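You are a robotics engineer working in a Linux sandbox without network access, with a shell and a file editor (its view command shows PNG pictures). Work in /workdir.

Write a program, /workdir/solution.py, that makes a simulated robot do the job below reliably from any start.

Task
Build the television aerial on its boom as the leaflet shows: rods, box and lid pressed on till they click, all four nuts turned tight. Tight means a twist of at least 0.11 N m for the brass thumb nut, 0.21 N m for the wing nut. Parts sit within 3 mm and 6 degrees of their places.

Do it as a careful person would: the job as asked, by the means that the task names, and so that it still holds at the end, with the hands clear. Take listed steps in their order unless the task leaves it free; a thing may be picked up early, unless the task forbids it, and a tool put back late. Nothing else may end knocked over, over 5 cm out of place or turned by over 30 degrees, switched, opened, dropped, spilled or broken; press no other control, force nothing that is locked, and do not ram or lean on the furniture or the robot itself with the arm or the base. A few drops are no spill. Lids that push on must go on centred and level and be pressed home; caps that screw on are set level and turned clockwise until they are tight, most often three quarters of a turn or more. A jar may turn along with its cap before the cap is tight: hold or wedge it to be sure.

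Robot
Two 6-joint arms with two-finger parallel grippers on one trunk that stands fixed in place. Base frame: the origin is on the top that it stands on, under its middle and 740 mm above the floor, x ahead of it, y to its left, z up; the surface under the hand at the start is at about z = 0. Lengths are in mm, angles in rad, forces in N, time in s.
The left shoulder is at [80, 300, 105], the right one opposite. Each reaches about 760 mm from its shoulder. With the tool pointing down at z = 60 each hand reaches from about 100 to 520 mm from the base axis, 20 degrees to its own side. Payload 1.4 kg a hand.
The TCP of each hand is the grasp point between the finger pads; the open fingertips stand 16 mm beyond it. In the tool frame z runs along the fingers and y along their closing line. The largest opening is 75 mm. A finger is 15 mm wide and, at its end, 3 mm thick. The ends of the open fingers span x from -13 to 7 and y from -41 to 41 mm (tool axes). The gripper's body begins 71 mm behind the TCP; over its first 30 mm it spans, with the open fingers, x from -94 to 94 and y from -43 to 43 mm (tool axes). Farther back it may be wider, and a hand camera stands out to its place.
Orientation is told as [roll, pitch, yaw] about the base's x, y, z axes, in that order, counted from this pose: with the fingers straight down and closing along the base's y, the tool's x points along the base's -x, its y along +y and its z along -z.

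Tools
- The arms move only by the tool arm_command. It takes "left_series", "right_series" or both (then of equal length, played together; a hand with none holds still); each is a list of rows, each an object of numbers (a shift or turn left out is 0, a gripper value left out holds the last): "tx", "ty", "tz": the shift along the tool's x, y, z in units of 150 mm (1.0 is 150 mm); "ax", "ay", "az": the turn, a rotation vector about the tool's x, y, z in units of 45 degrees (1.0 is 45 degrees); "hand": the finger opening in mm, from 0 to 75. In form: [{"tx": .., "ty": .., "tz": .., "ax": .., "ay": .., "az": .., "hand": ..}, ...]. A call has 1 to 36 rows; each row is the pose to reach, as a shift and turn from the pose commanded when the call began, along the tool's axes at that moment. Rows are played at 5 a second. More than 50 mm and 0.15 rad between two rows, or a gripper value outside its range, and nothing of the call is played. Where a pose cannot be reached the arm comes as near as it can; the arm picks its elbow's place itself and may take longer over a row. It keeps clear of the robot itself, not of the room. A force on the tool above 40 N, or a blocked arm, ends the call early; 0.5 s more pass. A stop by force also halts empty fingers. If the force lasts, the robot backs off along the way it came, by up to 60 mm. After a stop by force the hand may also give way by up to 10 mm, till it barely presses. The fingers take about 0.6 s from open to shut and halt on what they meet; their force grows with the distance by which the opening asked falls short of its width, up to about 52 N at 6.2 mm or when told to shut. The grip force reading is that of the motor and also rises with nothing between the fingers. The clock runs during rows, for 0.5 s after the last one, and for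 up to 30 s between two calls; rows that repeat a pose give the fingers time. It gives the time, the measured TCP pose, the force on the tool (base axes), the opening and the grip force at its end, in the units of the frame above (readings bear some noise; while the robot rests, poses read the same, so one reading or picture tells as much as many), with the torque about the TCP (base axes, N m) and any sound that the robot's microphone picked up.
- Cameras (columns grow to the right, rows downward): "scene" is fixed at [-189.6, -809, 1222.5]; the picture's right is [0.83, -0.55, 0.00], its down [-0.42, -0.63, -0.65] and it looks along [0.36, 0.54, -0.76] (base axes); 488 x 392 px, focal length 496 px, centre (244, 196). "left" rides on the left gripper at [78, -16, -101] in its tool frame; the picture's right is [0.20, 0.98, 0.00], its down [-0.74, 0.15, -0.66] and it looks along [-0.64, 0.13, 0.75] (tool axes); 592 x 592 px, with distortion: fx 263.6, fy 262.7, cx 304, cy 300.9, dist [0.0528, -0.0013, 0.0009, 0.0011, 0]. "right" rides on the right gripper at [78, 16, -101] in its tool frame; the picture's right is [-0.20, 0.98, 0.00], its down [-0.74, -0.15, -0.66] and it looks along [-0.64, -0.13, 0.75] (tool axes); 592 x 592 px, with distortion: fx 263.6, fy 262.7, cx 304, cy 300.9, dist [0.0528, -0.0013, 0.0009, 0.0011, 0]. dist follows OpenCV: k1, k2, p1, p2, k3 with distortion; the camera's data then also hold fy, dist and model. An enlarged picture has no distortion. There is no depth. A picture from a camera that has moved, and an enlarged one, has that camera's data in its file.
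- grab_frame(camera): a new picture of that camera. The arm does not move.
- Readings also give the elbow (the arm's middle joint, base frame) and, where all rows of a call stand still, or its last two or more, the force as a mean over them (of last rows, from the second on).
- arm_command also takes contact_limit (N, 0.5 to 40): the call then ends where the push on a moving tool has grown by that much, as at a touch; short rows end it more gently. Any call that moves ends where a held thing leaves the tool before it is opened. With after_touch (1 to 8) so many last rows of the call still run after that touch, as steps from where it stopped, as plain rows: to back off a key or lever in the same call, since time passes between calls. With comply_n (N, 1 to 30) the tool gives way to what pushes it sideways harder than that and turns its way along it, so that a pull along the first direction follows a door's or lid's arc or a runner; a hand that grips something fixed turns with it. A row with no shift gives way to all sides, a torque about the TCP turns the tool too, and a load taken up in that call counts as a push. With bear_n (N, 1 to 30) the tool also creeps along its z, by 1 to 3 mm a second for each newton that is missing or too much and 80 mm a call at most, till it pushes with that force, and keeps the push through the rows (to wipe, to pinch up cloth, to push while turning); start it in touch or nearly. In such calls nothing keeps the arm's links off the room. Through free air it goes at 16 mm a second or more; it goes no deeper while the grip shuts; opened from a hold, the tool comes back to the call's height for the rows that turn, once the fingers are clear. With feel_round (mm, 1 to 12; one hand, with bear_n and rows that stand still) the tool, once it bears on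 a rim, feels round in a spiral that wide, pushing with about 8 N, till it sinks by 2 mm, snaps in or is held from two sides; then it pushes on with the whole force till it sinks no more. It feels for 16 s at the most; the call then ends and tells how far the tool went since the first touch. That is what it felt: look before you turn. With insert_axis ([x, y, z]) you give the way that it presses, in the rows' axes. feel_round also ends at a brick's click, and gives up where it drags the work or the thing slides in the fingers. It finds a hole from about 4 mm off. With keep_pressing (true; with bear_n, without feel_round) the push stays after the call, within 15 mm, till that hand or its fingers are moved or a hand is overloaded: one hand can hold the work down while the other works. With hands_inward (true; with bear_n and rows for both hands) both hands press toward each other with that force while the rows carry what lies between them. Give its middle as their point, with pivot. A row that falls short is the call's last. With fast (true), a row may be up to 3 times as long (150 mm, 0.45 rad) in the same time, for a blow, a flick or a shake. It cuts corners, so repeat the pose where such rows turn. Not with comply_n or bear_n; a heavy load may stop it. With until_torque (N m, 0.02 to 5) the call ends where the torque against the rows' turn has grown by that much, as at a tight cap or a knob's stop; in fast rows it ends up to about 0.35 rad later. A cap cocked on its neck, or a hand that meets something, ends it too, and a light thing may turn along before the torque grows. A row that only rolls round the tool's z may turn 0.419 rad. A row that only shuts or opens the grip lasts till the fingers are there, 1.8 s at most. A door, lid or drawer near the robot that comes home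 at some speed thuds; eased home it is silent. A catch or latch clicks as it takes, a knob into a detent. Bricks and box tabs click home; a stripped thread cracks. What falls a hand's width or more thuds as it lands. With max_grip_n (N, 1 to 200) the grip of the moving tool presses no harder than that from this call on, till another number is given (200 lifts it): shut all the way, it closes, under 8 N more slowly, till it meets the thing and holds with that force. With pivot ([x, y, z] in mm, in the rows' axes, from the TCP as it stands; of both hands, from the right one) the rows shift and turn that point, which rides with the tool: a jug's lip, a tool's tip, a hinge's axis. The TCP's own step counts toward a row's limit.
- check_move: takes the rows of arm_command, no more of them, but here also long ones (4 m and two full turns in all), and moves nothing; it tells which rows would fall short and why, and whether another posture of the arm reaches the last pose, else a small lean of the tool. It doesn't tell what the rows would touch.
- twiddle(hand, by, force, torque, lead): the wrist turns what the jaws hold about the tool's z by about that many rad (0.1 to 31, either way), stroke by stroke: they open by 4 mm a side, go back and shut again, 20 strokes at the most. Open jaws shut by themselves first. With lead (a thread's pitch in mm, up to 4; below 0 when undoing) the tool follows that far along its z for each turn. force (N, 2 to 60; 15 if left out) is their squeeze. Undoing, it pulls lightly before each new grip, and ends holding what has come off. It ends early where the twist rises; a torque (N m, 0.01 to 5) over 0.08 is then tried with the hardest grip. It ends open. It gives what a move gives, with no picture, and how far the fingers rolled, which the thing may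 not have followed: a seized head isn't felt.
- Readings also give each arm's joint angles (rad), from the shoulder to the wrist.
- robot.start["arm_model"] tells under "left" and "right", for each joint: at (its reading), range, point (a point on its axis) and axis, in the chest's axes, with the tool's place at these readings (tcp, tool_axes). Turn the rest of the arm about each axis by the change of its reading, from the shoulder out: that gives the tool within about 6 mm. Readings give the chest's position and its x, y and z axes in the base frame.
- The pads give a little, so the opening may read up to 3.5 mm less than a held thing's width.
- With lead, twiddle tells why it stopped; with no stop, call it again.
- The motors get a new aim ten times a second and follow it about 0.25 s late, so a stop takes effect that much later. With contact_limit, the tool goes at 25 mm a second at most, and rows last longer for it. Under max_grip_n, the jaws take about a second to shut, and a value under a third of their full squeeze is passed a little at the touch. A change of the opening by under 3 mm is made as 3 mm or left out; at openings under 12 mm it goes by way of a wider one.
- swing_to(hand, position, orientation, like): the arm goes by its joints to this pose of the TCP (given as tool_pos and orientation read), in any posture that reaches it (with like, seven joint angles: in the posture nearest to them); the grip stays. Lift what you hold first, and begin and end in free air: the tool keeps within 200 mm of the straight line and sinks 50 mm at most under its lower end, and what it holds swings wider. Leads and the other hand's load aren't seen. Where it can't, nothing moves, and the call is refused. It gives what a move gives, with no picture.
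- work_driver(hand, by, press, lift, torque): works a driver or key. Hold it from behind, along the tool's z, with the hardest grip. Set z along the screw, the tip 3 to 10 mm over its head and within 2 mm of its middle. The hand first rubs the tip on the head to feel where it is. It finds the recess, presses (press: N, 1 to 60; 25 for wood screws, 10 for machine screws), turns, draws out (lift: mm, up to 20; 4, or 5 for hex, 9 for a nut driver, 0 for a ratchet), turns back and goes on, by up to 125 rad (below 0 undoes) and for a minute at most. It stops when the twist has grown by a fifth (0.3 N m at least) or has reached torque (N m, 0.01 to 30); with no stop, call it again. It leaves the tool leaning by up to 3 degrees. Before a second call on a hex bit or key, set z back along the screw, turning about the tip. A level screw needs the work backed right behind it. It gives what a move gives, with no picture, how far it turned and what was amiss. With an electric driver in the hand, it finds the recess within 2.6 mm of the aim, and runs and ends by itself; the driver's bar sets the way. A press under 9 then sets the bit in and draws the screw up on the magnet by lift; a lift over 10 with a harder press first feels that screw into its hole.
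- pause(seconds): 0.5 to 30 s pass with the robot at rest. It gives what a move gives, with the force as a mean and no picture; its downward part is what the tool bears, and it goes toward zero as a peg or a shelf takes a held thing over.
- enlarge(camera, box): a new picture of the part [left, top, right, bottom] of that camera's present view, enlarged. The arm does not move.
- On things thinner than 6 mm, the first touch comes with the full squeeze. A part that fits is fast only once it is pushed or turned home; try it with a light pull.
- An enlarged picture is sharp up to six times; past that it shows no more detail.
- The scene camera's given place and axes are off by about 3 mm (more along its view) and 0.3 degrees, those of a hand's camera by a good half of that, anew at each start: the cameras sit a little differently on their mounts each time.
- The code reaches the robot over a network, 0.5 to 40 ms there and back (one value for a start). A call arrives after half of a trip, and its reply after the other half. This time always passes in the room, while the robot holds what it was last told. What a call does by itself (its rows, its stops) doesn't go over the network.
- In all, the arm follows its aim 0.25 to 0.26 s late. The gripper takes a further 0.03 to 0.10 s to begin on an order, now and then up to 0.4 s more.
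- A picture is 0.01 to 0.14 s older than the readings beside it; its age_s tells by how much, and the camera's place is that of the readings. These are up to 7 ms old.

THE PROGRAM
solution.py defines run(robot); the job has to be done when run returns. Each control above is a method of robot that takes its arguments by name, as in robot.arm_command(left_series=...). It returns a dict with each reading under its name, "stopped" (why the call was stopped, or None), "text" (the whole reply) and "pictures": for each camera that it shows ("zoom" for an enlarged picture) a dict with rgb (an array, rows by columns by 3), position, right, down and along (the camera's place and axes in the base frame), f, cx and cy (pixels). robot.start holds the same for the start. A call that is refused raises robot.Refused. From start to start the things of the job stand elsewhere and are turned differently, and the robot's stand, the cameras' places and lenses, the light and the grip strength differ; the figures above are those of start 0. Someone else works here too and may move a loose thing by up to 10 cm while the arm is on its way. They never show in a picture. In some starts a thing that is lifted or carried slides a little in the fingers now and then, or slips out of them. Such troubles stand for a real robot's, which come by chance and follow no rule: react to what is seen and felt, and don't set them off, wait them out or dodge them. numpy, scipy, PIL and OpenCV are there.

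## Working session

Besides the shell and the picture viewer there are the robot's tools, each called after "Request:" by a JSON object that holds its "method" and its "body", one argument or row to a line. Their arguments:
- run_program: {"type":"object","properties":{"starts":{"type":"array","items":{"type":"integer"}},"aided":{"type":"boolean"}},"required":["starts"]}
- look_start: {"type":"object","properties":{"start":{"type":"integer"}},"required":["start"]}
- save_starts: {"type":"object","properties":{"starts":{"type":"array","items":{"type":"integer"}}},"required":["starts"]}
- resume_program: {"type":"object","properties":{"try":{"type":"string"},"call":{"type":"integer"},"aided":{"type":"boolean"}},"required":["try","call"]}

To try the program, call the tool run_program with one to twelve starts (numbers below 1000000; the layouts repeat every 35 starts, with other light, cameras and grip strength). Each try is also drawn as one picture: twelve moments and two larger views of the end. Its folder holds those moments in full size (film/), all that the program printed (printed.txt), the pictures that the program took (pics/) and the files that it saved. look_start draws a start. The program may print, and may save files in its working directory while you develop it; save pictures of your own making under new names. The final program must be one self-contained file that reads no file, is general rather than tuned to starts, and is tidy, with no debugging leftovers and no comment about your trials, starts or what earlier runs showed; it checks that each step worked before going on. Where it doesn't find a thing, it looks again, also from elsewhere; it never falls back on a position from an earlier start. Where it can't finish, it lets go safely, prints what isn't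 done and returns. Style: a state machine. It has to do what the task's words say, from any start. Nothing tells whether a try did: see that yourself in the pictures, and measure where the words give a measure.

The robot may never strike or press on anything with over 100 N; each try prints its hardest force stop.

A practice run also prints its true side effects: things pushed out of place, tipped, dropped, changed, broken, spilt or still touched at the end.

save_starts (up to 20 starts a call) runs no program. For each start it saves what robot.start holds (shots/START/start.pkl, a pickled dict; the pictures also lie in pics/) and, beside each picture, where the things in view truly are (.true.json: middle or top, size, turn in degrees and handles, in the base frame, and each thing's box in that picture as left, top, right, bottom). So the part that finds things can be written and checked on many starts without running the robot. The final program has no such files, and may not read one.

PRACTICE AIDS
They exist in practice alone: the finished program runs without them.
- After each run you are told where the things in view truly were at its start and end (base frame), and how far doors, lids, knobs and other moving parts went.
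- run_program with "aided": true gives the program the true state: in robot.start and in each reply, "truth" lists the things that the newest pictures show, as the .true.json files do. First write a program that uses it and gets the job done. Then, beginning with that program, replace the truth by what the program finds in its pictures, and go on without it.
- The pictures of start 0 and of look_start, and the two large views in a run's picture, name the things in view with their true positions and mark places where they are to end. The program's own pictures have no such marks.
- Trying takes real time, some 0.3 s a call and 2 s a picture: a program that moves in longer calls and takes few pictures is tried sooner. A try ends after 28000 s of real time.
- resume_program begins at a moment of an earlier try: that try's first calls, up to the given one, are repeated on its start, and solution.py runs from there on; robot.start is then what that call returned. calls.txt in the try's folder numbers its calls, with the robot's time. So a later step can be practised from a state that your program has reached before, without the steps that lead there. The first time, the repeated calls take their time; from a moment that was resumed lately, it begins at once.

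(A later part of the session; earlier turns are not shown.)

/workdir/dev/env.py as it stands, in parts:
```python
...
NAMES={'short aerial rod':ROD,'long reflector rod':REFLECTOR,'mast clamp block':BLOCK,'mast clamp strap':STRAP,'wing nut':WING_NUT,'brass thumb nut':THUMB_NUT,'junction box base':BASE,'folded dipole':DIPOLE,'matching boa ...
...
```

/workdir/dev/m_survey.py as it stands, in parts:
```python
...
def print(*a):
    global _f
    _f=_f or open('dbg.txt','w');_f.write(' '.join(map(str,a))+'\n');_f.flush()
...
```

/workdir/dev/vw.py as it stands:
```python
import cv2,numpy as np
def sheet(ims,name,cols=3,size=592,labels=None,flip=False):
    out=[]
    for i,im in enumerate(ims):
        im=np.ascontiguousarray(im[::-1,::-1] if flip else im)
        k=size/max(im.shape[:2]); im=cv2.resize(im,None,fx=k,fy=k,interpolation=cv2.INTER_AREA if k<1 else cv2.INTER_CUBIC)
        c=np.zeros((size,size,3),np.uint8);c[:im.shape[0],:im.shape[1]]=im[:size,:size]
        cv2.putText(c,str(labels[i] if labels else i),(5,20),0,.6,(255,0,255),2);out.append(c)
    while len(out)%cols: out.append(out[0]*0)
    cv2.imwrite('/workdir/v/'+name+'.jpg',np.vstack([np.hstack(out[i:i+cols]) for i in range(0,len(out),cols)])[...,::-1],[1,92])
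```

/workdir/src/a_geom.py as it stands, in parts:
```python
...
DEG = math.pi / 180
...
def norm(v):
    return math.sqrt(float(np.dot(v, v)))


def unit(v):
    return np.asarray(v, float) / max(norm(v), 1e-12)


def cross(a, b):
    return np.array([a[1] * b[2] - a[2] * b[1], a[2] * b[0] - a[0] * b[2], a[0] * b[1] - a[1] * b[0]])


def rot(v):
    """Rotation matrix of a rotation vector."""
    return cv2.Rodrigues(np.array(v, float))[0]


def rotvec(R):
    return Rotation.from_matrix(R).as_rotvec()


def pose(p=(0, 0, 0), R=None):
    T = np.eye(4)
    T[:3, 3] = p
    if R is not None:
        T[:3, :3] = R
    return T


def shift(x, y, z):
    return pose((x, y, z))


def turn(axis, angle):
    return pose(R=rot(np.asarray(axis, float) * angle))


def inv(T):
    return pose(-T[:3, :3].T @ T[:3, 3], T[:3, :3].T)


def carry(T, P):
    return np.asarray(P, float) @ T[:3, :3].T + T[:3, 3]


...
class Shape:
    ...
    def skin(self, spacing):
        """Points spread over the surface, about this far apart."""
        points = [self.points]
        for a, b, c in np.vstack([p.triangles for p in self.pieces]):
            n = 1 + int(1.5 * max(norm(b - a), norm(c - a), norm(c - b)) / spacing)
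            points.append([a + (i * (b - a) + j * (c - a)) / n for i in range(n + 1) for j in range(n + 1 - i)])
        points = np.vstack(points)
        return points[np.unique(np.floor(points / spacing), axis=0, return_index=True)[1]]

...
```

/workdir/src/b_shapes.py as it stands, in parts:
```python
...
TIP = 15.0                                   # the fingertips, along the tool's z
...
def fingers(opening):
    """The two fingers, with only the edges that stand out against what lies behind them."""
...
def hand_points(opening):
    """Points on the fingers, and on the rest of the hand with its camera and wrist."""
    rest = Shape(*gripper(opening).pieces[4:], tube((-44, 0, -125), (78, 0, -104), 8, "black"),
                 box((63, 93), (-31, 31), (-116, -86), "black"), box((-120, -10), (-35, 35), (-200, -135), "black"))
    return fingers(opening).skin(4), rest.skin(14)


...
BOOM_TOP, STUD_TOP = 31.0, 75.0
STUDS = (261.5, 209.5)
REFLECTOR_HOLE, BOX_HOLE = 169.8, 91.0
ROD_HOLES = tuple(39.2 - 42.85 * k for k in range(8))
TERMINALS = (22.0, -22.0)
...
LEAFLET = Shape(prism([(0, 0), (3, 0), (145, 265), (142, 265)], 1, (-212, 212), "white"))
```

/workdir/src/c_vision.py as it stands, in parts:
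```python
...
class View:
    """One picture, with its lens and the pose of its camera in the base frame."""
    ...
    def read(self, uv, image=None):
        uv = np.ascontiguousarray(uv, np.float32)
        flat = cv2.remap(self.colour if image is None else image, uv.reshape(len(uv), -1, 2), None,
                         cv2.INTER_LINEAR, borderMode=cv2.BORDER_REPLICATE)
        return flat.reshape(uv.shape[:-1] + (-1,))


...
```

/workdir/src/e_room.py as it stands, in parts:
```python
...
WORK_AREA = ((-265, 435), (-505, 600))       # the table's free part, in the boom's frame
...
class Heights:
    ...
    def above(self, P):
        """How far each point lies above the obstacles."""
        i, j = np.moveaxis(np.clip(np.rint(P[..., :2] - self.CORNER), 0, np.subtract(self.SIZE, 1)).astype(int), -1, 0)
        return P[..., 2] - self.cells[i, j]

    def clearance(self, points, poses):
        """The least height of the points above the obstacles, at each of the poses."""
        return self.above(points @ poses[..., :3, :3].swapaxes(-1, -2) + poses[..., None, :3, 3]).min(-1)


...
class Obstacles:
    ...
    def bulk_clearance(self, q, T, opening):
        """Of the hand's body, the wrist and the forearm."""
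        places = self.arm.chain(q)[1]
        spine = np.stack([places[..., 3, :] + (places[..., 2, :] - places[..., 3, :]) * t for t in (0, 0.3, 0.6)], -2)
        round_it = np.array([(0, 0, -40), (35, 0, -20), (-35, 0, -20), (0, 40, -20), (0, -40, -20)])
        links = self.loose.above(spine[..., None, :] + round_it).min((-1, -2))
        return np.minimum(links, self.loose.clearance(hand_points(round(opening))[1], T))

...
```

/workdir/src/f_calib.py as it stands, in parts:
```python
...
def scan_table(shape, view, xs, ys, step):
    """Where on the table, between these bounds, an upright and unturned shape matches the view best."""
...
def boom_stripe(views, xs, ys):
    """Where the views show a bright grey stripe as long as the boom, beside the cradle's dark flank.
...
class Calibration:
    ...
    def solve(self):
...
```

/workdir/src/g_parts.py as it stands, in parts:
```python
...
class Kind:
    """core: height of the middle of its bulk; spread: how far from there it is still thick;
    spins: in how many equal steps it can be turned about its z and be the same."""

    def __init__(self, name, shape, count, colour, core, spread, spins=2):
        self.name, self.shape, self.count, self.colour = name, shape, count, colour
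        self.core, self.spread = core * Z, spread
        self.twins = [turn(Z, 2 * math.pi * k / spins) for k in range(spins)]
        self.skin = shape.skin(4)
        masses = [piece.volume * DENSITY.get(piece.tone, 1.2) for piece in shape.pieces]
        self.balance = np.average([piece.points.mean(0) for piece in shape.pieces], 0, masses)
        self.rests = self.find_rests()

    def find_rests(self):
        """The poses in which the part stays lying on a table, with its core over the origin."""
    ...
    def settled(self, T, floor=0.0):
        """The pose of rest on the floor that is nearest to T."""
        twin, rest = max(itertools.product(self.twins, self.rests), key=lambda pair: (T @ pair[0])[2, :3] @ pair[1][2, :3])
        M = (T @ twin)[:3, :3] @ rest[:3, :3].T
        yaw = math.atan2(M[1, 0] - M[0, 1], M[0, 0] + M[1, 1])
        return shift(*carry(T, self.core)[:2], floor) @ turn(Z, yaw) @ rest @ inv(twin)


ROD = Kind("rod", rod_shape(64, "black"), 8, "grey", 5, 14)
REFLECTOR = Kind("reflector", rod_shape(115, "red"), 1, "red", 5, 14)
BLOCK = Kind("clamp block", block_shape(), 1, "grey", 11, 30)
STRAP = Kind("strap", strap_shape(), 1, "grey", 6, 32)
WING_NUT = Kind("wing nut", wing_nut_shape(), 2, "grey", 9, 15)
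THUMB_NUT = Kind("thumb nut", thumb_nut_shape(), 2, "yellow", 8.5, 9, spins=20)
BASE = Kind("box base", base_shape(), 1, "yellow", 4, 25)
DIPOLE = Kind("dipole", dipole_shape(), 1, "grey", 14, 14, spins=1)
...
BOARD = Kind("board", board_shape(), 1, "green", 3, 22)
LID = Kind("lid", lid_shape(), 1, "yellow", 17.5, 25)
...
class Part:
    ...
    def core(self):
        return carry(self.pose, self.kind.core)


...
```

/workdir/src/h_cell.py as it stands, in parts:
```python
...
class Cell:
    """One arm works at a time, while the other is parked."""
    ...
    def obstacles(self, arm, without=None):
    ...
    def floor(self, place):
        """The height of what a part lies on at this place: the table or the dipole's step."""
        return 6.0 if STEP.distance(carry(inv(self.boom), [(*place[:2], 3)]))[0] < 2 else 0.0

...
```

```bash
cd /workdir; export OMP_NUM_THREADS=1 OPENBLAS_NUM_THREADS=1; cat > src/i_grasp.py <<'E'
# ---------------------------------------------------------------------------
# Grasps, and chains of them that bring a part from where it lies to its seat
# ---------------------------------------------------------------------------

SLACK = 7.0                                  # between each open finger and the part
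HOVER = 55.0                                 # how far behind a grasp the hand stops to look


@dataclass(eq=False)
class Grasp:
    pose: np.ndarray        # the tool, in the part's frame
    width: float
    cost: float             # 0 for a sure grasp
    mounts: bool = False    # whether the part can be put in its seat with it


def closing_axes(axis, angle):
    """Tool axes that close along this axis, pointing down (or along y) and then turned about it."""
    way = rot(axis * angle * DEG) @ (Y if axis[2] else -Z)
    return np.array([cross(axis, way), axis, way]).T


def pinches(axis, width, spot, beyond, angles, cost=0.0, mounts=False):
    """Grasps whose fingertips reach so far beyond a spot, from these directions (degrees)."""
    return [Grasp(pose(spot, closing_axes(axis, angle)) @ shift(0, 0, beyond - TIP), width,
                  cost + mounts * abs(angle) / 60, mounts) for angle in angles]


def scoops(rest, axis, width, spot, tilts, cost=0.0):
    """Grasps of a spot that lies so low that the fingertips have to go right down to the table."""
    grasps, tips = [], fingers(width).points
    for sign, tilt in itertools.product((1, -1), tilts):
        R = closing_axes((sign * rest[:3, :3] @ axis).round(2), tilt)
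        heights = tips @ R[2]
        foot = np.average(tips @ R.T, 0, np.exp(heights.min() - heights))
        grasps.append(Grasp(inv(rest) @ pose((*(carry(rest, spot) - foot)[:2], 0.3 - heights.min()), R), width, cost))
    return grasps


def span(kind, G, margin=0.8):
    """How far to either side of the tool the part reaches, where the fingers pass."""
    x, y, z = carry(inv(G), kind.fine_skin).T
    between = y[(z < TIP + margin) & (x < 5.7 + margin) & (x > 0.9 * (z - TIP) - 5.1 - margin)]
    return np.abs(between).max(initial=0)


def rod_grasps(half):
    around = np.arange(0, 360, 15)
    grasps = pinches(Y, 16, (0, 0, 8), 4, (-30, -20, -10, 0, 10, 20, 30), mounts=True)
    grasps += pinches(Y, 16, (0, 0, 8), 4, (-45, 45), 0.3)
    grasps += pinches(X, 24, (0, 0, 5), -5, [s * a for s in (1, -1) for a in (38, 43, 48, 53, 128, 135, 142)], 0.2)
    for s in (1, -1):
        grasps += pinches(X * s, 24, (0, 0, 15.5), 3, around[4:9], 0.4) + pinches(X * s, 24, (0, 0, -5.5), 3, around[16:21], 0.4)
        for axis, x in itertools.product((Y, Z), (26, half - 16)):
            grasps += pinches(axis, 6, (s * x, 0, 5), 4, [a for a in around if abs(math.cos(a * DEG)) > 0.65], 0.5 + x / 100)
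    return grasps


def grasp_table():
    upright, tilted, around = (-30, -20, -10, 0, 10, 20, 30), (-48, -40, 40, 48), np.arange(0, 360, 15)
    table = {
        ROD: rod_grasps(64), REFLECTOR: rod_grasps(115),
        BLOCK: pinches(X, 18, (0, 0, 7), 4, upright, mounts=True) + pinches(X, 18, (0, 0, 7), 3, (150, 180, 210), 0.3)
        + [g for y in (26, -26) for axis, width in ((X, 20), (Z, 22))
           for g in pinches(axis, width, (0, y, 11), 5, (*around, -50, 50), 0.5)]
        + pinches(Y, 72, (0, 0, 11), 4, around, 2),
        STRAP: pinches(X, 18, (0, 0, 14), 6, upright, mounts=True) + pinches(X, 18, (0, 0, 14), 5, tilted, 0.2)
        + pinches(X, 18, (0, 0, 12), 2, (150, 180, 210), 0.3) + pinches(Y, 72, (0, 0, 2), 4, around, 2),
        WING_NUT: pinches(X, 30, (0, 0, 17.5), 3.5, (0,), mounts=True) + pinches(X, 30, (0, 0, 17.5), 4, around, 0.3)
        + scoops(WING_NUT.rests[1], X, 30, (0, 0, 17.5), (-38, -34, -28, -15, 0, 15, 30, 42), 0.3),
        BASE: pinches(Y, 35.6, (0, 0, 6), 3.3, (-10, 0, 10), mounts=True) + pinches(Y, 43, (0, 0, 1), 5, around, 0.5)
        + pinches(X, 47.8, (0, 0, 17), 3, around, 1) + pinches(X, 23.6, (0, 0, -7), 3, around, 1),
        DIPOLE: [g for s in (1, -1) for g in pinches(Y * s, 13.8, (0, 0, 22), 5, upright, mounts=True)
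                 + pinches(Y * s, 13.8, (0, 0, 22), 5, tilted, 0.3) + pinches(X * s, 23.6, (0, 0, 23), 5, around, 0.5)
                 + pinches(X * s, 23.6, (0, 0, 4), 3, around, 0.8)],
        BOARD: pinches(Y, 14.4, (0, 0, 7), 3.8, (-20, -10, 0, 10, 20), mounts=True)
        + pinches(Y, 14.4, (0, 0, 8), 2, (-48, -40, -30, 30, 40, 48), 0.4) + pinches(X, 12, (0, 0, 8), 2, upright + tilted, 0.4)
        + pinches(X, 58, (0, 0, 1), 4, around, 1) + pinches(Y, 22, (0, 0, 1), 4, around, 1),
        THUMB_NUT: pinches(X, 14, (0, 0, 17), 6.5, (0,), mounts=True) + pinches(X, 14, (0, 0, 9), 3, (*around, -40, 40), 0.3),
        LID: pinches(Y, 43, (0, 0, 26), 7, upright, mounts=True) + pinches(Y, 43, (0, 0, 20), 5, around, 0.3)
        + pinches(Z, 35, (0, 0, 17.5), -8, around, 0.5)}
    return {kind: [g for g in grasps if 0 < span(kind, g.pose) < g.width / 2 + 0.6] for kind, grasps in table.items()}


GRASPS = grasp_table()


def opening_for(width):
    return min(75, round(width + 2 * SLACK))


def reach_cost(arm, T):
    """How awkward these tool poses are for the arm; infinite where they are out of its reach."""
    margin = arm.solve(T)[1]
    return np.where(margin > 0.004, np.clip(1 - margin / 0.15, 0, 1) ** 2, np.inf)


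def access_cost(around, T, opening, rise=30.0):
    """How awkward it is to bring the open hand to these poses, along itself or from above."""
    poses = np.array([T, T @ shift(0, 0, -15), T @ shift(0, 0, -HOVER), shift(0, 0, rise) @ T])
    q, margin = around.arm.solve(poses)
    tips = around.tight.clearance(hand_points(opening)[0], poses).min(0)
    bulk = around.bulk_clearance(q, poses, opening).min(0)
    cost = np.clip(1 - margin.min(0) / 0.15, 0, 1) ** 2 + np.clip(1 - bulk / 14, 0, 1) ** 2
    return np.where((margin.min(0) > 0.004) & (tips > 0) & (bulk > 3), cost, np.inf)


@dataclass
class Hold:
    """One way to have the hand round a part that lies at a pose."""
    arm: Arm
    grasp: Grasp
    pose: np.ndarray        # of the part, as it will be once the fingers are shut
    opening: int
    cost: float

    @property
    def tool(self):
        return self.pose @ self.grasp.pose


class Planner:
    """Finds the cheapest chain of grasps, with the part set down on the table between them."""
    SETTING_DOWN = 1.2

    def __init__(self, cell, part, seat):
        self.cell, self.part, self.kind, self.seat = cell, part, part.kind, seat
        self.grasps = GRASPS[part.kind]
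        self.around = [cell.obstacles(arm, part) for arm in cell.arms]
        self.G = np.array([[twin @ g.pose for twin in self.kind.twins] for g in self.grasps])
        self.own_costs = np.tile([g.cost for g in self.grasps], 2)

    def holds_at(self, P, rise=30.0, skews=(np.eye(3),), allowed=lambda grasp: True):
        """The best hold of the part at a pose, by arm and grasp.  A skewed hand squares the part as it shuts."""
        holds = {}
        for i, grasp in enumerate(self.grasps):
            if not allowed(grasp):
                continue
            options = []
            for twin, skew in itertools.product(self.kind.twins, skews):
                pinch = carry(P @ twin @ grasp.pose, (0, 0, TIP - 4))
                squared = pose(pinch, skew) @ pose(-pinch) @ P @ twin
                angle = norm(rotvec(skew))
                width = max(grasp.width, 2 * span(self.kind, inv(P) @ squared @ grasp.pose)) if angle else grasp.width
                if width < max(grasp.width + 1, 58):
                    options.append((squared, opening_for(width), 2.5 * angle + (width - grasp.width) / 40))
            for opening in {option[1] for option in options}:
                poses, _, costs = zip(*(option for option in options if option[1] == opening))
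                T = np.array(poses) @ grasp.pose
                for k, around in enumerate(self.around):
                    if np.isfinite(reach_cost(around.arm, T)).any():
                        cost = access_cost(around, T, opening, rise) + costs
                        key = k * len(self.grasps) + i
                        if cost.min() < (holds[key].cost if key in holds else np.inf):
                            holds[key] = Hold(around.arm, grasp, poses[np.argmin(cost)], opening, cost.min())
        return holds
E
python - <<'E'
import re
p='/workdir/src/g_parts.py';s=open(p).read()
s=s.replace("self.skin = shape.skin(4)\n","self.skin, self.fine_skin = shape.skin(4), shape.skin(1.5)\n");open(p,'w').write(s)
E
cat > dev/t31.py <<'E'
import time;t=time.time()
from env import *
print(time.time()-t)
for k,g in GRASPS.items(): print(k.name,len(k.fine_skin),len(g),sum(x.mounts for x in g),sorted({(x.width,sum(y.width==x.width for y in g)) for x in g}))
E
python dev/t31.py
```

```text
6.933366060256958
rod 2178 108 7 [(6, 81), (16, 9), (24, 18)]
reflector 2722 113 7 [(6, 86), (16, 9), (24, 18)]
clamp block 3657 134 4 [(18, 6), (20, 52), (22, 52), (72, 24)]
strap 1815 37 7 [(18, 13), (72, 24)]
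wing nut 631 41 1 [(30, 41)]
box base 6594 41 0 [(23.6, 7), (43, 24), (47.8, 10)]
dipole 3585 58 14 [(13.8, 22), (23.6, 36)]
board 1572 65 2 [(12, 10), (14.4, 7), (22, 24), (58, 24)]
thumb nut 536 27 1 [(14, 27)]
lid 6640 55 7 [(35, 24), (43, 31)]
```

```bash
cd /workdir; export OMP_NUM_THREADS=1 OPENBLAS_NUM_THREADS=1; python - <<'E'
p='/workdir/src/a_geom.py';s=open(p).read()
old=s[s.index("        points = [self.points]\n        for a, b, c in np.vstack"):s.index("        points = np.vstack(points)\n        return points[np.unique(np.floor")]
new='''        points, triangles = [self.points], np.vstack([p.triangles for p in self.pieces])
        steps = 1 + (1.5 * np.linalg.norm(triangles - np.roll(triangles, 1, 1), axis=2).max(1) / spacing).astype(int)
        for n in np.unique(steps):
            i, j = np.triu_indices(n + 1)
            points.append((np.c_[i, j - i, n - j] / n @ triangles[steps == n]).reshape(-1, 3))
'''
s=s.replace(old,new)
s=s.replace("        return points[np.unique(np.floor(points / spacing), axis=0, return_index=True)[1]]","        return points[np.unique(np.floor(points / spacing) @ (1e6, 1e3, 1), return_index=True)[1]]")
open(p,'w').write(s)
p='/workdir/src/i_grasp.py';s=open(p).read()
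s=s.replace("def span(kind, G, margin=0.8)","def span(kind, G, margin=0.5)")
s=s[:s.index("def reach_cost(arm, T):")]+'''def awkwardness(margin):
    """The cost of a posture with this margin to the joints' ends."""
    return np.where(margin > 0.004, np.clip(1 - margin / 0.15, 0, 1) ** 2, np.inf)


def access_cost(around, T, opening, rise):
    """How awkward it is to bring the open hand to these poses, along itself or from above."""
    poses = np.array([T, T @ shift(0, 0, -15), T @ shift(0, 0, -HOVER), shift(0, 0, rise) @ T])
    q, margin = around.arm.solve(poses)
    cost = awkwardness(margin.min(0))
    able = np.isfinite(cost)
    tips = around.tight.clearance(hand_points(opening)[0], poses[:, able]).min(0)
    bulk = around.bulk_clearance(q[:, able], poses[:, able], opening).min(0)
    cost[able] += np.where((tips > 0) & (bulk > 3), np.clip(1 - bulk / 14, 0, 1) ** 2, np.inf)
    return cost


def setting_down(kind, rest, G, width):
    """The pose in which a part that is held so can be let go to settle at a rest, and its tilt from there.

    The part is tilted about the closing line if the hand would meet the table otherwise."""
    tips, body = hand_points(opening_for(width))
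    for tilt in sorted(np.arange(-21, 22, 3) * DEG, key=abs):
        if abs(tilt) <= (kind.rock if rest is kind.rests[0] else 0.001):
            P = turn((rest @ G)[:3, 1], tilt) @ rest
            P[2, 3] -= carry(P, kind.shape.points)[:, 2].min()
            if carry(P @ G, tips)[:, 2].min() > 0 and carry(P @ G, body)[:, 2].min() > 5:
                return P, abs(tilt)
    return None, 0.0


@functools.lru_cache(None)
def hands_at_rests(kind):
    """For each rest: the grasps that clear the table, as their numbers, tool poses and the tilts that they need."""
    table = []
    for rest in kind.rests:
        rows = []
        for (i, grasp), twin in itertools.product(enumerate(GRASPS[kind]), kind.twins[::1 + len(kind.twins) // 8]):
            P, tilt = setting_down(kind, rest, twin @ grasp.pose, grasp.width)
            if P is not None:
                rows.append((i, P @ twin @ grasp.pose, tilt))
        table.append([np.array(column) for column in zip(*rows)])
    return table


@dataclass
class Hold:
    """One way to put a hand round a part."""
    arm: Arm
    grasp: Grasp
    tool: np.ndarray
    opening: int
    cost: float


class Planner:
    """Finds the cheapest chain of grasps from where a part lies to its seat, setting it down between them.

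    A table of costs has a column for each arm and grasp.  The costs at the places for setting down
    are first guessed from the arms' reach, and worked out in full where a chain makes use of them."""
    REGRASP = 1.2
    SKEWS = [(yaw, side) for yaw in (0, 15, -15, 30, -30, 42, -42) for side in (0, 10, -10)]

    def __init__(self, cell, part, seat, rise):
        self.cell, self.part, self.kind = cell, part, part.kind
        self.grasps = GRASPS[part.kind]
        self.around = [cell.obstacles(arm, part) for arm in cell.arms]
        self.own = np.tile([grasp.cost for grasp in self.grasps], 2)
        self.last = self.row(self.holds(seat, [grasp.mounts for grasp in self.grasps], rise))
        self.places, self.checked = [], set()
        self.put = self.take = np.zeros((0, len(self.own)))

    def row(self, holds):
        return np.array([holds[column].cost if column in holds else np.inf for column in range(len(self.own))])

    def best_holds(self, numbers, tools, widths, costs, rise):
        """Of these tool poses, the best for each arm and grasp."""
        holds, openings = {}, np.array([opening_for(width) for width in widths])
        for (k, around), opening in itertools.product(enumerate(self.around), np.unique(openings).tolist()):
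            chosen = np.flatnonzero(openings == opening)
            for j, cost in zip(chosen, access_cost(around, tools[chosen], opening, rise) + costs[chosen]):
                column = k * len(self.grasps) + numbers[j]
                if cost < (holds[column].cost if column in holds else np.inf):
                    holds[column] = Hold(around.arm, self.grasps[numbers[j]], tools[j], opening, cost)
        return holds

    def holds(self, P, allowed, rise=30.0, skews=((0, 0),)):
        """The holds of the part at a pose.  A hand that comes askew squares the part as it shuts."""
        options = []
        for i, twin in itertools.product(np.flatnonzero(allowed), self.kind.twins):
            grasp = self.grasps[i]
            T = P @ twin @ grasp.pose
            pinch, level_way = carry(T, (0, 0, TIP - 4)), unit(cross(T[:3, 1], Z))
            for yaw, side in skews if T[2, 2] < -0.5 else ():
                tool = pose(pinch, rot(Z * yaw * DEG) @ rot(level_way * side * DEG)) @ pose(-pinch) @ T
                options.append((i, tool, abs(yaw) / 25 + abs(side) / 12))
        if not options:
            return {}
        numbers, tools, costs = (np.array(column) for column in zip(*options))
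        able = np.max([around.arm.solve(tools)[1] for around in self.around], axis=0) > 0
        able &= self.around[0].tight.clearance(hand_points(20)[1][::3], tools) > 0
        widths = np.array([max(self.grasps[i].width, 2 * span(self.kind, inv(P) @ T) if cost and ok else 0)
                           for i, T, cost, ok in zip(numbers, tools, costs, able)])
        able &= (widths < 58) | (costs == 0)
        widths = np.where(costs > 0, 4 * np.ceil(widths / 4), widths)
        return self.best_holds(numbers[able], tools[able], widths[able], costs[able], rise)

    def free_spots(self):
        """Roomy spots of the table, within easy reach."""
        heights = self.around[0].tight
        room = cv2.distanceTransform((heights.cells[::5, ::5] == 0).astype(np.uint8), cv2.DIST_L2, 3) * 5
        xy = np.stack(np.mgrid[:room.shape[0], :room.shape[1]], -1) * 5 + heights.CORNER
        reach = np.min([np.abs(np.linalg.norm(xy - arm.base[:2], axis=2) - 290) for arm in self.cell.arms], axis=0)
        (near, _), (right, left) = WORK_AREA
        x, y = np.moveaxis(xy - self.cell.boom[:2, 3], -1, 0)
        merit = np.minimum(room, 80) * (reach < 125) * (x > near + 50) * (y > right + 50) * (y < left - 50) - reach / 8
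        spots = []
        while len(spots) < 12 and merit.max() > 20:
            spots.append(xy.reshape(-1, 2)[np.argmax(merit)])
            merit[np.linalg.norm(xy - spots[-1], axis=2) < 75] = 0
        return spots

    def add_places(self, seat):
        """Add poses for setting the part down, with hopeful costs."""
        frames = [shift(*spot, 0) @ turn(Z, yaw * DEG) for spot in self.free_spots() for yaw in range(0, 360, 30)]
        for number, (rest, columns) in enumerate(zip(self.kind.rests, hands_at_rests(self.kind))):
            steady = norm(self.kind.settled(rest)[2] - rest[2]) < 0.01
            fits = [F for F in frames if self.around[0].loose.clearance(self.kind.skin, F @ rest) > -0.5]
            if not (columns and fits and steady):
                continue
            numbers, tools, tilts = columns
            T = np.array(fits)[:, None] @ tools
            put, take = np.full((2, len(fits), len(self.own)), np.inf)
            for k, around in enumerate(self.around):
                costs = awkwardness(around.arm.solve(T @ shift(0, 0, -HOVER / 2))[1])
                for j, column in enumerate(k * len(self.grasps) + numbers):
                    put[:, column] = np.minimum(put[:, column], costs[:, j] + 2 * tilts[j])
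                    take[:, column] = np.minimum(take[:, column], costs[:, j] + (np.inf if tilts[j] else 0))
            self.places += [(F, number, (norm(F[:3, 3] - self.part.core) + norm(F[:3, 3] - seat[:3, 3])) / 1500) for F in fits]
            self.put, self.take = np.r_[self.put, put], np.r_[self.take, take]

    def check(self, index):
        """Work out the costs at one place in full."""
        frame, number, _ = self.places[index]
        numbers, tools, tilts = hands_at_rests(self.kind)[number]
        widths = np.array([self.grasps[i].width for i in numbers])
        self.put[index] = self.row(self.best_holds(numbers, frame @ tools, widths, 2 * tilts, 30.0))
        self.take[index] = np.where(np.isfinite(self.take[index]), self.put[index], np.inf)
        self.checked.add(index)

    def values(self):
        """The cost of the rest of the chain: from each hold, and from each place."""
        held, fixed = self.last, self.REGRASP + np.array([place[2] for place in self.places])
        for _ in range(4):
            lying = fixed + (self.take + self.own + held).min(1)
            held = np.minimum(self.last, (self.put + lying[:, None]).min(0, initial=np.inf))
        return held, lying

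    def chain(self, first):
        """The cheapest chain that begins with these costs: its cost, its first column, and its places."""
        while True:
            held, lying = self.values()
            column = start = np.argmin(first + held)
            cost, places = first[start] + held[start], []
            while np.isfinite(cost) and held[column] < self.last[column] and len(places) < 5:
                places.append(np.argmin(self.put[:, column] + lying))
                column = np.argmin(self.take[places[-1]] + self.own + held)
            if self.checked.issuperset(places):
                return cost, start, places
            for index in set(places) - self.checked:
                self.check(index)

    def first_hold(self, seat):
        """The hold to begin with, or None if there is no chain."""
        best = (math.inf, None, None)
        for skews, enough in ((self.SKEWS[:1], self.REGRASP), (self.SKEWS[:1], 3.4), (self.SKEWS, math.inf)):
            if enough > self.REGRASP and not self.places:
                self.add_places(seat)
            holds = self.holds(self.part.pose, np.ones(len(self.grasps)), skews=skews)
            cost, column, places = self.chain(self.row(holds) + self.own)
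            if cost < best[0]:
                best = cost, holds[column], places
            if best[0] < enough:
                break
        return best
'''
open(p,'w').write(s)
p='/workdir/src/g_parts.py';s=open(p).read()
s=s.replace('''    spins: in how many equal steps it can be turned about its z and be the same."""

    def __init__(self, name, shape, count, colour, core, spread, spins=2):
        self.name, self.shape, self.count, self.colour = name, shape, count, colour
''','''    spins: in how many equal steps it can be turned about its z and be the same;
    rock: from how great a tilt it falls back to standing upright, with room to spare."""

    def __init__(self, name, shape, count, colour, core, spread, spins=2, rock=7):
        self.name, self.shape, self.count, self.colour, self.rock = name, shape, count, colour, rock * DEG
''')
s=s.replace('2, "grey", 9, 15)','2, "grey", 9, 15, rock=22)')
s+='''SEATS = ([(BLOCK, 0, np.mean(STUDS), 0), (STRAP, 0, np.mean(STUDS), 22)] + [(WING_NUT, 0, y, 26) for y in STUDS]
         + [(BASE, 0, BOX_HOLE, 0), (DIPOLE, 0, BOX_HOLE + 35.4, 0), (BOARD, 0, BOX_HOLE, 13.1)]
         + [(THUMB_NUT, x, BOX_HOLE, 14.7) for x in TERMINALS] + [(LID, 0, BOX_HOLE, 2), (REFLECTOR, 0, REFLECTOR_HOLE, 0)]
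         + [(ROD, 0, y, 0) for y in ROD_HOLES])


'''
open(p,'w').write(s)
E
cat > dev/t32.py <<'E'
import time;t=time.time()
from env import *
print(time.time()-t)
class R: pass
rng=np.random.default_rng(int(os.environ.get('SEED',0)))
OFF={BLOCK:90,STRAP:90,WING_NUT:0}
def layout(s):
    th={}
    for f in glob.glob(f'/workdir/shots/{s}/pics/*.true.json'):
        d=json.load(open(f))
        for t in (d if isinstance(d,list) else d['things']): th[t['name'],tuple(t['centre'])]=t
    rb=R();rb.start=pickle.load(open(f"/workdir/shots/{s}/start.pkl",'rb'))
    cell=Cell(rb);sv=View(rb.start['pictures']['scene'])
    x,y,_=boom_stripe([sv],np.arange(150,520,2.0),np.arange(-900,900,4.0))
    cell.boom=shift(330,round(y/20)*20,0);cell.leaflet=shift(585,scan_table(LEAFLET,sv,(520,650),(-550,550),6)[0][1,3],0)
    for t in th.values():
        k=NAMES.get(t['name'])
        if k:
            rest=k.rests[1] if t['tilt']>45 else k.rests[0]
            cell.parts.append(Part(k,shift(*t['centre'][:2],0)@turn(Z,(t['yaw']+OFF.get(k,90)+180*rng.integers(2))*DEG)@rest))
    return cell
if __name__=='__main__':
  for s in map(int,sys.argv[1:]):
    cell=layout(s);out=[];t0=time.time()
    for k,x,y,z in SEATS:
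        seat=cell.boom@shift(x,y,BOOM_TOP+z)
        ps=[p for p in cell.parts if p.kind is k and not p.mounted]
        if not ps: cell.parts.append(Part(k,seat,mounted=True));continue
        p=min(ps,key=lambda p:norm(p.core-seat[:3,3]));t=time.time()
        pl=Planner(cell,p,seat,{BLOCK:55,STRAP:35}.get(k,30));c,h,places=pl.first_hold(seat)
        r=min(norm(p.core[:2]-a.base[:2]) for a in cell.arms)
        out.append('%s r%d:%.1f/%d%s%s'%(k.name[-5:],r,c,len(places or ()),'' if h is None or h.cost<1 else '*',' NOLAST' if not np.isfinite(pl.last).any() else ''))
        p.pose=seat;p.mounted=True
    print(s,cell.boom[1,3],'%.0fs'%(time.time()-t0),' | '.join(out),flush=True)
E
(python dev/t32.py 0 1 2 3 4 &  python dev/t32.py 7 9 11 14 16; wait)
```

```text
0.5761480331420898
7 20.0 11s block r682:inf/0 | strap r444:0.0/0 |  base r412:0.1/0 | ipole r501:0.0/0 | board r600:1.9/1 | b nut r430:0.0/0 | lid r483:inf/0 NOLAST | ector r263:0.0/0 | rod r206:3.8/2 | rod r449:2.5/1 | rod r163:3.8/2 | rod r332:3.6/2 | rod r126:4.4/2 | rod r414:3.9/2 | rod r561:3.6/1* | rod r532:3.7/1*
0.603827953338623
0 40.0 14s block r217:0.0/0 | strap r635:2.6/1 |  base r397:0.0/0 | ipole r463:2.0/1 | board r485:0.2/0 | b nut r478:1.9/1 | lid r455:inf/0 NOLAST | ector r138:3.9/2 | rod r324:3.7/2 | rod r395:1.8/1 | rod r156:3.8/1* | rod r384:3.9/2 | rod r286:3.8/1* | rod r173:3.9/2 | rod r523:1.7/1 | rod r544:2.9/1*
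1 -80.0 8s block r638:3.3/1* | strap r503:0.3/0 | g nut r537:inf/0 |  base r479:0.5/0 | ipole r296:1.5/1 | board r377:0.2/0 | lid r455:inf/0 NOLAST | ector r253:3.5/2 | rod r355:1.7/1 | rod r433:4.1/2 | rod r494:1.8/1 | rod r167:3.9/2 | rod r350:1.6/1 | rod r452:3.7/2 | rod r583:1.7/1
9 220.0 12s block r684:inf/0 | strap r613:3.1/1* | g nut r454:inf/0 |  base r472:2.4/1 | ipole r194:0.0/0 | board r471:0.2/0 | lid r407:inf/0 NOLAST | ector r305:3.5/2 | rod r399:3.9/2 | rod r243:1.6/1 | rod r298:1.8/1 | rod r366:2.1/1 | rod r273:1.9/1 | rod r210:1.7/1 | rod r139:3.4/2 | rod r613:4.2/2
2 60.0 9s block r487:0.3/0 | strap r424:0.2/0 |  base r536:2.5/1 | ipole r232:0.1/0 | board r584:2.5/1 | lid r476:inf/0 NOLAST | ector r315:0.0/0 | rod r302:1.8/1 | rod r474:3.2/1* | rod r258:2.4/1 | rod r402:3.4/2 | rod r303:3.1/1* | rod r172:1.9/1 | rod r373:3.8/2 | rod r649:inf/0
11 -80.0 8s block r466:0.2/0 | strap r652:2.9/1 |  base r493:2.1/1 | ipole r296:0.1/0 | board r383:0.2/0 | b nut r482:0.9/0 | b nut r394:0.1/0 | ector r438:2.9/1* | rod r463:2.1/1 | rod r163:3.9/2 | rod r391:3.9/2 | rod r370:1.9/1 | rod r210:4.0/2 | rod r554:2.9/1* | rod r592:4.1/2 | rod r606:4.4/2
3 320.0 9s block r663:3.0/1 | strap r266:0.2/0 |  base r438:0.0/0 | ipole r609:2.0/1 | board r410:0.0/0 | b nut r140:0.0/0 | lid r158:inf/0 NOLAST | ector r384:3.4/2 | rod r194:3.4/2 | rod r389:1.9/1 | rod r230:3.2/2 | rod r426:3.4/2 | rod r524:1.6/1 | rod r378:3.3/2 | rod r264:1.7/1 | rod r554:1.8/1
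14 220.0 9s block r650:3.3/1* | strap r438:0.2/0 |  base r393:0.0/0 | ipole r473:1.7/1 | board r433:0.0/0 | b nut r322:inf/0 | b nut r480:0.3/0 | ector r501:3.6/2 | rod r365:2.1/1 | rod r374:3.9/2 | rod r274:2.3/1 | rod r309:1.6/1 | rod r286:2.2/1 | rod r219:1.7/1 | rod r334:3.4/2 | rod r524:1.7/1
4 -180.0 8s block r583:2.0/1 | strap r455:0.2/0 |  base r230:1.5/1 | ipole r241:0.3/0 | board r461:0.2/0 | b nut r267:0.0/0 | b nut r408:0.0/0 | lid r451:inf/0 NOLAST | ector r552:1.9/1 | rod r193:4.2/2 | rod r328:1.8/1 | rod r429:3.5/1* | rod r104:3.7/1* | rod r431:1.7/1 | rod r592:4.0/2 | rod r330:inf/0
16 -180.0 10s block r417:0.0/0 | strap r474:0.2/0 | g nut r203:inf/0 |  base r586:2.1/1 | ipole r323:1.5/1 | board r541:1.9/1 | lid r388:inf/0 NOLAST | ector r253:3.8/2 | rod r403:3.6/2 | rod r466:1.8/1 | rod r135:3.3/1* | rod r490:2.2/1 | rod r434:3.9/2 | rod r193:inf/0 | rod r396:1.6/1 | rod r663:6.9/2*
```

```bash
cd /workdir; export OMP_NUM_THREADS=1 OPENBLAS_NUM_THREADS=1; sed -i 's/LID: pinches(Y, 43, (0, 0, 26), 7, upright, mounts=True)/LID: pinches(Y, 43, (0, 0, 30), 2.5, (0,), mounts=True)/' src/i_grasp.py; cat > dev/t33.py <<'E'
from t32 import *
k=WING_NUT
for g in GRASPS[k]:
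    a=math.degrees(math.atan2(-g.pose[1,2],-g.pose[2,2]))
    o=[]
    for rest in k.rests[:2]:
        P,tilt=setting_down(k,rest,g.pose,30);tips,body=hand_points(44)
        o+=[None if P is None else round(tilt/DEG),round(carry(rest@g.pose,tips)[:,2].min(),1),round(carry(rest@g.pose,body)[:,2].min(),1)]
    if o[0] is not None or o[3] is not None: print(round(a),g.pose[0,1],carry(inv(g.pose),(0,0,17.5)).round(1),o)
for s,kind,r0 in ((14,THUMB_NUT,322),(4,ROD,330),(16,ROD,193)):
    cell=layout(s)
    for p in cell.parts:
        if p.kind is kind and abs(min(norm(p.core[:2]-a.base[:2]) for a in cell.arms)-r0)<2: print(s,carry(inv(cell.boom),p.core),p.pose[:3,0],sorted((round(norm(q.core-p.core)),q.kind.name) for q in cell.parts)[:3])
E
python dev/t33.py
```

```text
0.5256617069244385
0 1.0 [ 0.   0.  11.5] [0, np.float64(14.2), np.float64(79.0), None, np.float64(-79.0), np.float64(-180.2)]
0 1.0 [ 0.  0. 11.] [0, np.float64(13.7), np.float64(78.5), None, np.float64(-78.8), np.float64(-180.0)]
-15 1.0 [ 0.  0. 11.] [0, np.float64(12.5), np.float64(58.8), None, np.float64(-85.7), np.float64(-215.1)]
-30 1.0 [-0.  0. 11.] [0, np.float64(11.7), np.float64(34.1), None, np.float64(-86.5), np.float64(-235.3)]
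-45 1.0 [ 0.  0. 11.] [3, np.float64(11.2), np.float64(2.7), None, np.float64(-81.3), np.float64(-239.3)]
-60 1.0 [ 0.  0. 11.] [18, np.float64(-7.5), np.float64(-27.8), None, np.float64(-70.3), np.float64(-226.7)]
60 1.0 [-0.  0. 11.] [9, np.float64(10.8), np.float64(-14.5), None, np.float64(-5.6), np.float64(-20.8)]
45 1.0 [ 0.  0. 11.] [0, np.float64(10.9), np.float64(20.3), None, np.float64(-28.5), np.float64(-50.5)]
30 1.0 [ 0.  0. 11.] [0, np.float64(11.5), np.float64(55.0), None, np.float64(-49.2), np.float64(-87.8)]
15 1.0 [ 0.  0. 11.] [0, np.float64(12.4), np.float64(74.6), None, np.float64(-66.3), np.float64(-132.5)]
147 0.9999999999999997 [ 3.9 -0.  12.7] [None, np.float64(-37.3), np.float64(-153.9), 0, np.float64(0.3), np.float64(25.9)]
143 0.9999999999999997 [ 4.   0.  12.6] [None, np.float64(-34.7), np.float64(-144.5), 0, np.float64(0.3), np.float64(34.9)]
137 0.9999999999999997 [ 4.2  0.  12.5] [None, np.float64(-30.3), np.float64(-137.1), 0, np.float64(0.3), np.float64(48.2)]
124 0.9999999999999997 [ 4.2 -0.  12.4] [None, np.float64(-19.6), np.float64(-128.2), 0, np.float64(0.3), np.float64(62.5)]
109 0.9999999999999997 [ 0.2  0.  12.2] [None, np.float64(-8.6), np.float64(-112.4), 0, np.float64(0.3), np.float64(65.1)]
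94 0.9999999999999997 [-3.8 -0.  12.4] [None, np.float64(3.3), np.float64(-88.6), 0, np.float64(0.3), np.float64(46.6)]
79 0.9999999999999997 [-3.8 -0.  12.6] [None, np.float64(8.0), np.float64(-59.2), 0, np.float64(0.3), np.float64(22.7)]
67 0.9999999999999997 [-5.4  0.  11. ] [18, np.float64(5.9), np.float64(-35.8), None, np.float64(0.3), np.float64(-2.0)]
71 -0.9999999999999997 [ 3.9 -0.  12.7] [None, np.float64(-27.0), np.float64(-52.4), 0, np.float64(0.3), np.float64(25.9)]
75 -0.9999999999999997 [ 4.   0.  12.6] [None, np.float64(-32.8), np.float64(-64.9), 0, np.float64(0.3), np.float64(34.9)]
81 -0.9999999999999997 [ 4.2  0.  12.5] [None, np.float64(-41.1), np.float64(-82.9), 0, np.float64(0.3), np.float64(48.2)]
94 -0.9999999999999997 [ 4.2 -0.  12.4] [None, np.float64(-56.1), np.float64(-122.2), 0, np.float64(0.3), np.float64(62.5)]
109 -0.9999999999999997 [ 0.2  0.  12.2] [None, np.float64(-64.8), np.float64(-166.0), 0, np.float64(0.3), np.float64(65.1)]
124 -0.9999999999999997 [-3.8 -0.  12.4] [None, np.float64(-68.7), np.float64(-198.1), 0, np.float64(0.3), np.float64(46.6)]
139 -0.9999999999999997 [-3.8 -0.  12.6] [None, np.float64(-70.6), np.float64(-219.4), 0, np.float64(0.3), np.float64(22.7)]
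14 [52.  78.   8.5] [-0.74 -0.67  0.  ] [(0, 'thumb nut'), (68, 'rod'), (78, 'box base')]
4 [-258.   -450.      8.07] [-0.64 -0.77  0.  ] [(0, 'rod'), (325, 'rod'), (342, 'rod')]
4 [  57.   -148.      8.07] [-0.1   0.99  0.  ] [(0, 'rod'), (103, 'rod'), (132, 'thumb nut')]
16 [-253.   -313.      8.07] [ 0.24 -0.97  0.  ] [(0, 'rod'), (156, 'rod'), (233, 'rod')]
```

```bash
cd /workdir; head -20 runs/016_start0/calls.txt | cut -c1-200; tail -3 runs/016_start0/calls.txt | cut -c1-200; cat runs/016_start0/printed.txt | head; ls runs/016_start0/pics | head -5; ls runs/016_start0/pics | wc -l; du -sh runs; df -h /workdir | tail -1; cat dev/vw.py
```

```text
1 0.8 s swing_to
2 6.1 s arm_command
3 6.8 s swing_to
4 12.1 s arm_command
5 12.1 s grab_frame
6 12.2 s enlarge
7 12.2 s grab_frame
8 17.2 s arm_command
9 17.2 s grab_frame
10 25.9 s arm_command
11 27.3 s arm_command
12 27.3 s enlarge
13 27.4 s grab_frame
14 30.4 s arm_command
15 30.4 s grab_frame
16 38.4 s arm_command
17 39.9 s arm_command
18 39.9 s grab_frame
19 47.8 s arm_command
20 48.5 s arm_command
105 232.8 s enlarge
106 240.6 s arm_command
107 242.7 s arm_command
000_left.json
000_left.png
000_right.json
000_right.png
000_scene.json
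96
844M	runs
/dev/vda        252G  2.3G   79G   3% /
import cv2,numpy as np
def sheet(ims,name,cols=3,size=592,labels=None,flip=False):
    out=[]
    for i,im in enumerate(ims):
        im=np.ascontiguousarray(im[::-1,::-1] if flip else im)
        k=size/max(im.shape[:2]); im=cv2.resize(im,None,fx=k,fy=k,interpolation=cv2.INTER_AREA if k<1 else cv2.INTER_CUBIC)
        c=np.zeros((size,size,3),np.uint8);c[:im.shape[0],:im.shape[1]]=im[:size,:size]
        cv2.putText(c,str(labels[i] if labels else i),(5,20),0,.6,(255,0,255),2);out.append(c)
    while len(out)%cols: out.append(out[0]*0)
    cv2.imwrite('/workdir/v/'+name+'.jpg',np.vstack([np.hstack(out[i:i+cols]) for i in range(0,len(out),cols)])[...,::-1],[1,92])
```

```bash
cd /workdir; export OMP_NUM_THREADS=1 OPENBLAS_NUM_THREADS=1; python - <<'E'
p='/workdir/src/i_grasp.py';s=open(p).read()
s=s.replace("(-38, -34, -28, -15, 0, 15, 30, 42)","(-47, -44, -30, -15, 0, 15, 30, 36, 38)")
s=s.replace("        able &= self.around[0].tight.clearance(hand_points(20)[1][::3], tools) > 0\n","        able &= (tools[:, 2, :3] @ hand_points(20)[1].T).min(1) + tools[:, 2, 3] > 0\n")
s=s.replace('''        self.cell, self.part, self.kind = cell, part, part.kind
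''','''        self.cell, self.part, self.kind, self.seat = cell, part, part.kind, seat
''')
s=s.replace("def add_places(self, seat):","def add_places(self):").replace("self.add_places(seat)","self.add_places()")
s=s.replace('''            self.places += [(F, number, (norm(F[:3, 3] - self.part.core) + norm(F[:3, 3] - seat[:3, 3])) / 1500) for F in fits]
''','''            ends = np.array([self.part.core, self.seat[:3, 3]])
            self.places += [(F, number, np.linalg.norm(ends - F[:3, 3], axis=1).sum() / 1500) for F in fits]
''')
s=s.replace('''        merit = np.minimum(room, 80) * (reach''','''        room = np.minimum(room, np.maximum(np.abs(x) - np.where(np.abs(y - 130) < 80, 130, 80), np.abs(y) - 300))
        merit = np.minimum(room, 80) * (reach''')
s=s[:s.index("    def first_hold(self, seat):")]+'''    def first_hold(self):
        """The hold to begin with, or None if there is no chain."""
        best = (math.inf, None)
        for skews, enough in ((self.SKEWS[:1], self.REGRASP), (self.SKEWS[:1], 4.4), (self.SKEWS, math.inf)):
            if enough > self.REGRASP and not self.places:
                self.add_places()
            holds = self.holds(self.part.pose, np.ones(len(self.grasps)), skews=skews)
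            cost, column, _ = self.chain(self.row(holds) + self.own)
            if cost < best[0]:
                best = cost, holds[column]
            if best[0] < enough:
                break
        return best[1]

    def destination(self, arm, G, width, opening):
        """Where best to set down the part, which is held so: the part's pose there, or None."""
        if not self.places:
            self.add_places()
        around = self.around[self.cell.arms.index(arm)]
        frames, numbers = np.array([place[0] for place in self.places]), np.array([place[1] for place in self.places])
        costs, poses = np.full(len(frames), np.inf), frames.copy()
        for (number, rest), twin in itertools.product(enumerate(self.kind.rests), self.kind.twins):
            P, tilt = setting_down(self.kind, rest, twin @ G, width)
            if P is not None:
                chosen = np.flatnonzero(numbers == number)
                cost = access_cost(around, frames[chosen] @ P @ twin @ G, opening, 30.0) + 2 * tilt
                better = chosen[cost < costs[chosen]]
                poses[better], costs[chosen] = frames[better] @ P @ twin, np.minimum(costs[chosen], cost)
        while True:
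            total = costs + self.values()[1]
            best = np.argmin(total)
            if best in self.checked or total[best] == np.inf:
                return poses[best] if total[best] < np.inf else None
            self.check(best)


'''
open(p,'w').write(s)
p='/workdir/dev/t32.py';s=open(p).read()
s=s.replace("c,h,places=pl.first_hold(seat)","h=pl.first_hold();c,_,places=pl.chain(pl.row({cell.arms.index(h.arm)*len(pl.grasps)+pl.grasps.index(h.grasp):h})+pl.own) if h else (np.inf,0,0)")
open(p,'w').write(s)
E
(python dev/t32.py 0 1 5 6 8 10 &  python dev/t32.py 9 12 13 15 16 17 18 19; wait) | sed 's/| rod r[0-9]*:[1-4][^*|]*//g'
```

```text
0.6700236797332764
0 40.0 11s block r217:0.0/0 | strap r635:2.6/1 |  base r397:0.0/0 | ipole r463:2.0/1 | board r485:0.2/0 | b nut r478:1.9/1 | lid r455:2.0/1 | ector r138:3.8/2 
0.6334354877471924
9 220.0 12s block r684:inf/0 | strap r613:3.2/1* | g nut r454:3.3/1 |  base r472:2.5/1 | ipole r194:0.0/0 | board r471:0.2/0 | lid r407:0.6/0 | ector r305:3.5/2 
1 -80.0 7s block r638:3.4/1* | strap r503:0.3/0 | g nut r537:7.9/2* |  base r479:0.5/0 | ipole r296:1.6/1 | board r377:0.2/0 | lid r455:inf/0 NOLAST | ector r253:3.5/2 
12 20.0 8s block r569:0.8/0 | strap r416:0.1/0 |  base r461:1.9/1 | ipole r281:0.0/0 | board r527:2.0/1 | b nut r504:1.8/1 | b nut r526:1.9/1 | ector r246:1.9/1 | rod r308:0.0/0 | rod r361:0.0/0 
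13 -80.0 6s block r467:0.3/0 | strap r478:1.9/1 |  base r581:2.8/1 | ipole r207:1.8/1 | board r419:0.2/0 | b nut r293:0.1/0 | b nut r445:0.1/0 | ector r398:1.7/1 | rod r234:0.0/0 | rod r284:0.0/0 
5 -180.0 9s strap r464:0.2/0 | g nut r217:4.6/1* |  base r527:2.1/1 | ipole r528:0.5/0 | lid r498:1.9/1 | ector r227:2.1/1 | rod r598:5.9/2* 
15 20.0 8s block r508:0.3/0 | strap r469:0.2/0 | g nut r256:4.9/1* | g nut r501:7.1/2* |  base r600:2.7/1 | ipole r302:0.0/0 | board r295:0.0/0 | lid r403:0.0/0 | ector r430:1.7/1 | rod r321:0.0/0
6 -80.0 8s block r437:0.2/0 | strap r513:0.8/0 |  base r380:0.1/0 | ipole r280:1.6/1 | board r481:1.1/0 | b nut r277:0.1/0 | lid r508:inf/0 NOLAST | ector r360:1.9/1 | rod r457:0.3/0 * 
8 -180.0 6s block r292:0.0/0 | strap r387:0.2/0 |  base r469:2.2/1 | ipole r323:1.6/1 | board r470:0.2/0 | b nut r404:0.0/0 | lid r426:2.0/1 | ector r307:4.0/2 | rod r439:0.2/0 
16 -180.0 8s block r417:0.0/0 | strap r474:0.2/0 | g nut r203:3.4/1 |  base r586:2.2/1 | ipole r323:1.5/1 | board r541:2.0/1 | lid r388:0.1/0 | ector r253:3.7/2 | rod r663:6.8/2*
10 -80.0 6s block r310:0.0/0 | strap r478:0.2/0 |  base r435:2.6/1 | ipole r231:1.5/1 | board r292:0.2/0 | b nut r444:0.4/0 | b nut r130:0.1/0 | lid r514:inf/0 NOLAST | ector r318:2.1/1 | rod r424:0.1/0 
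17 -40.0 8s block r583:3.1/1* | strap r451:0.0/0 |  base r480:1.9/1 | ipole r295:1.4/1 | board r243:0.2/0 | b nut r419:1.8/1 | b nut r166:0.0/0 | ector r310:2.0/1 * | rod r563:5.0/2*
18 -120.0 10s block r442:0.3/0 | strap r458:0.2/0 | g nut r436:4.7/1* | g nut r480:4.1/1 |  base r456:1.7/1 | ipole r209:0.2/0 | board r324:0.2/0 | lid r252:0.8/0 | ector r278:3.7/2 
19 -80.0 6s block r424:0.0/0 | strap r610:3.0/1* |  base r379:0.1/0 | ipole r164:0.1/0 | board r319:inf/0 | b nut r481:0.8/0 | b nut r520:1.9/1 | ector r469:3.4/2 | rod r271:0.0/0 
```

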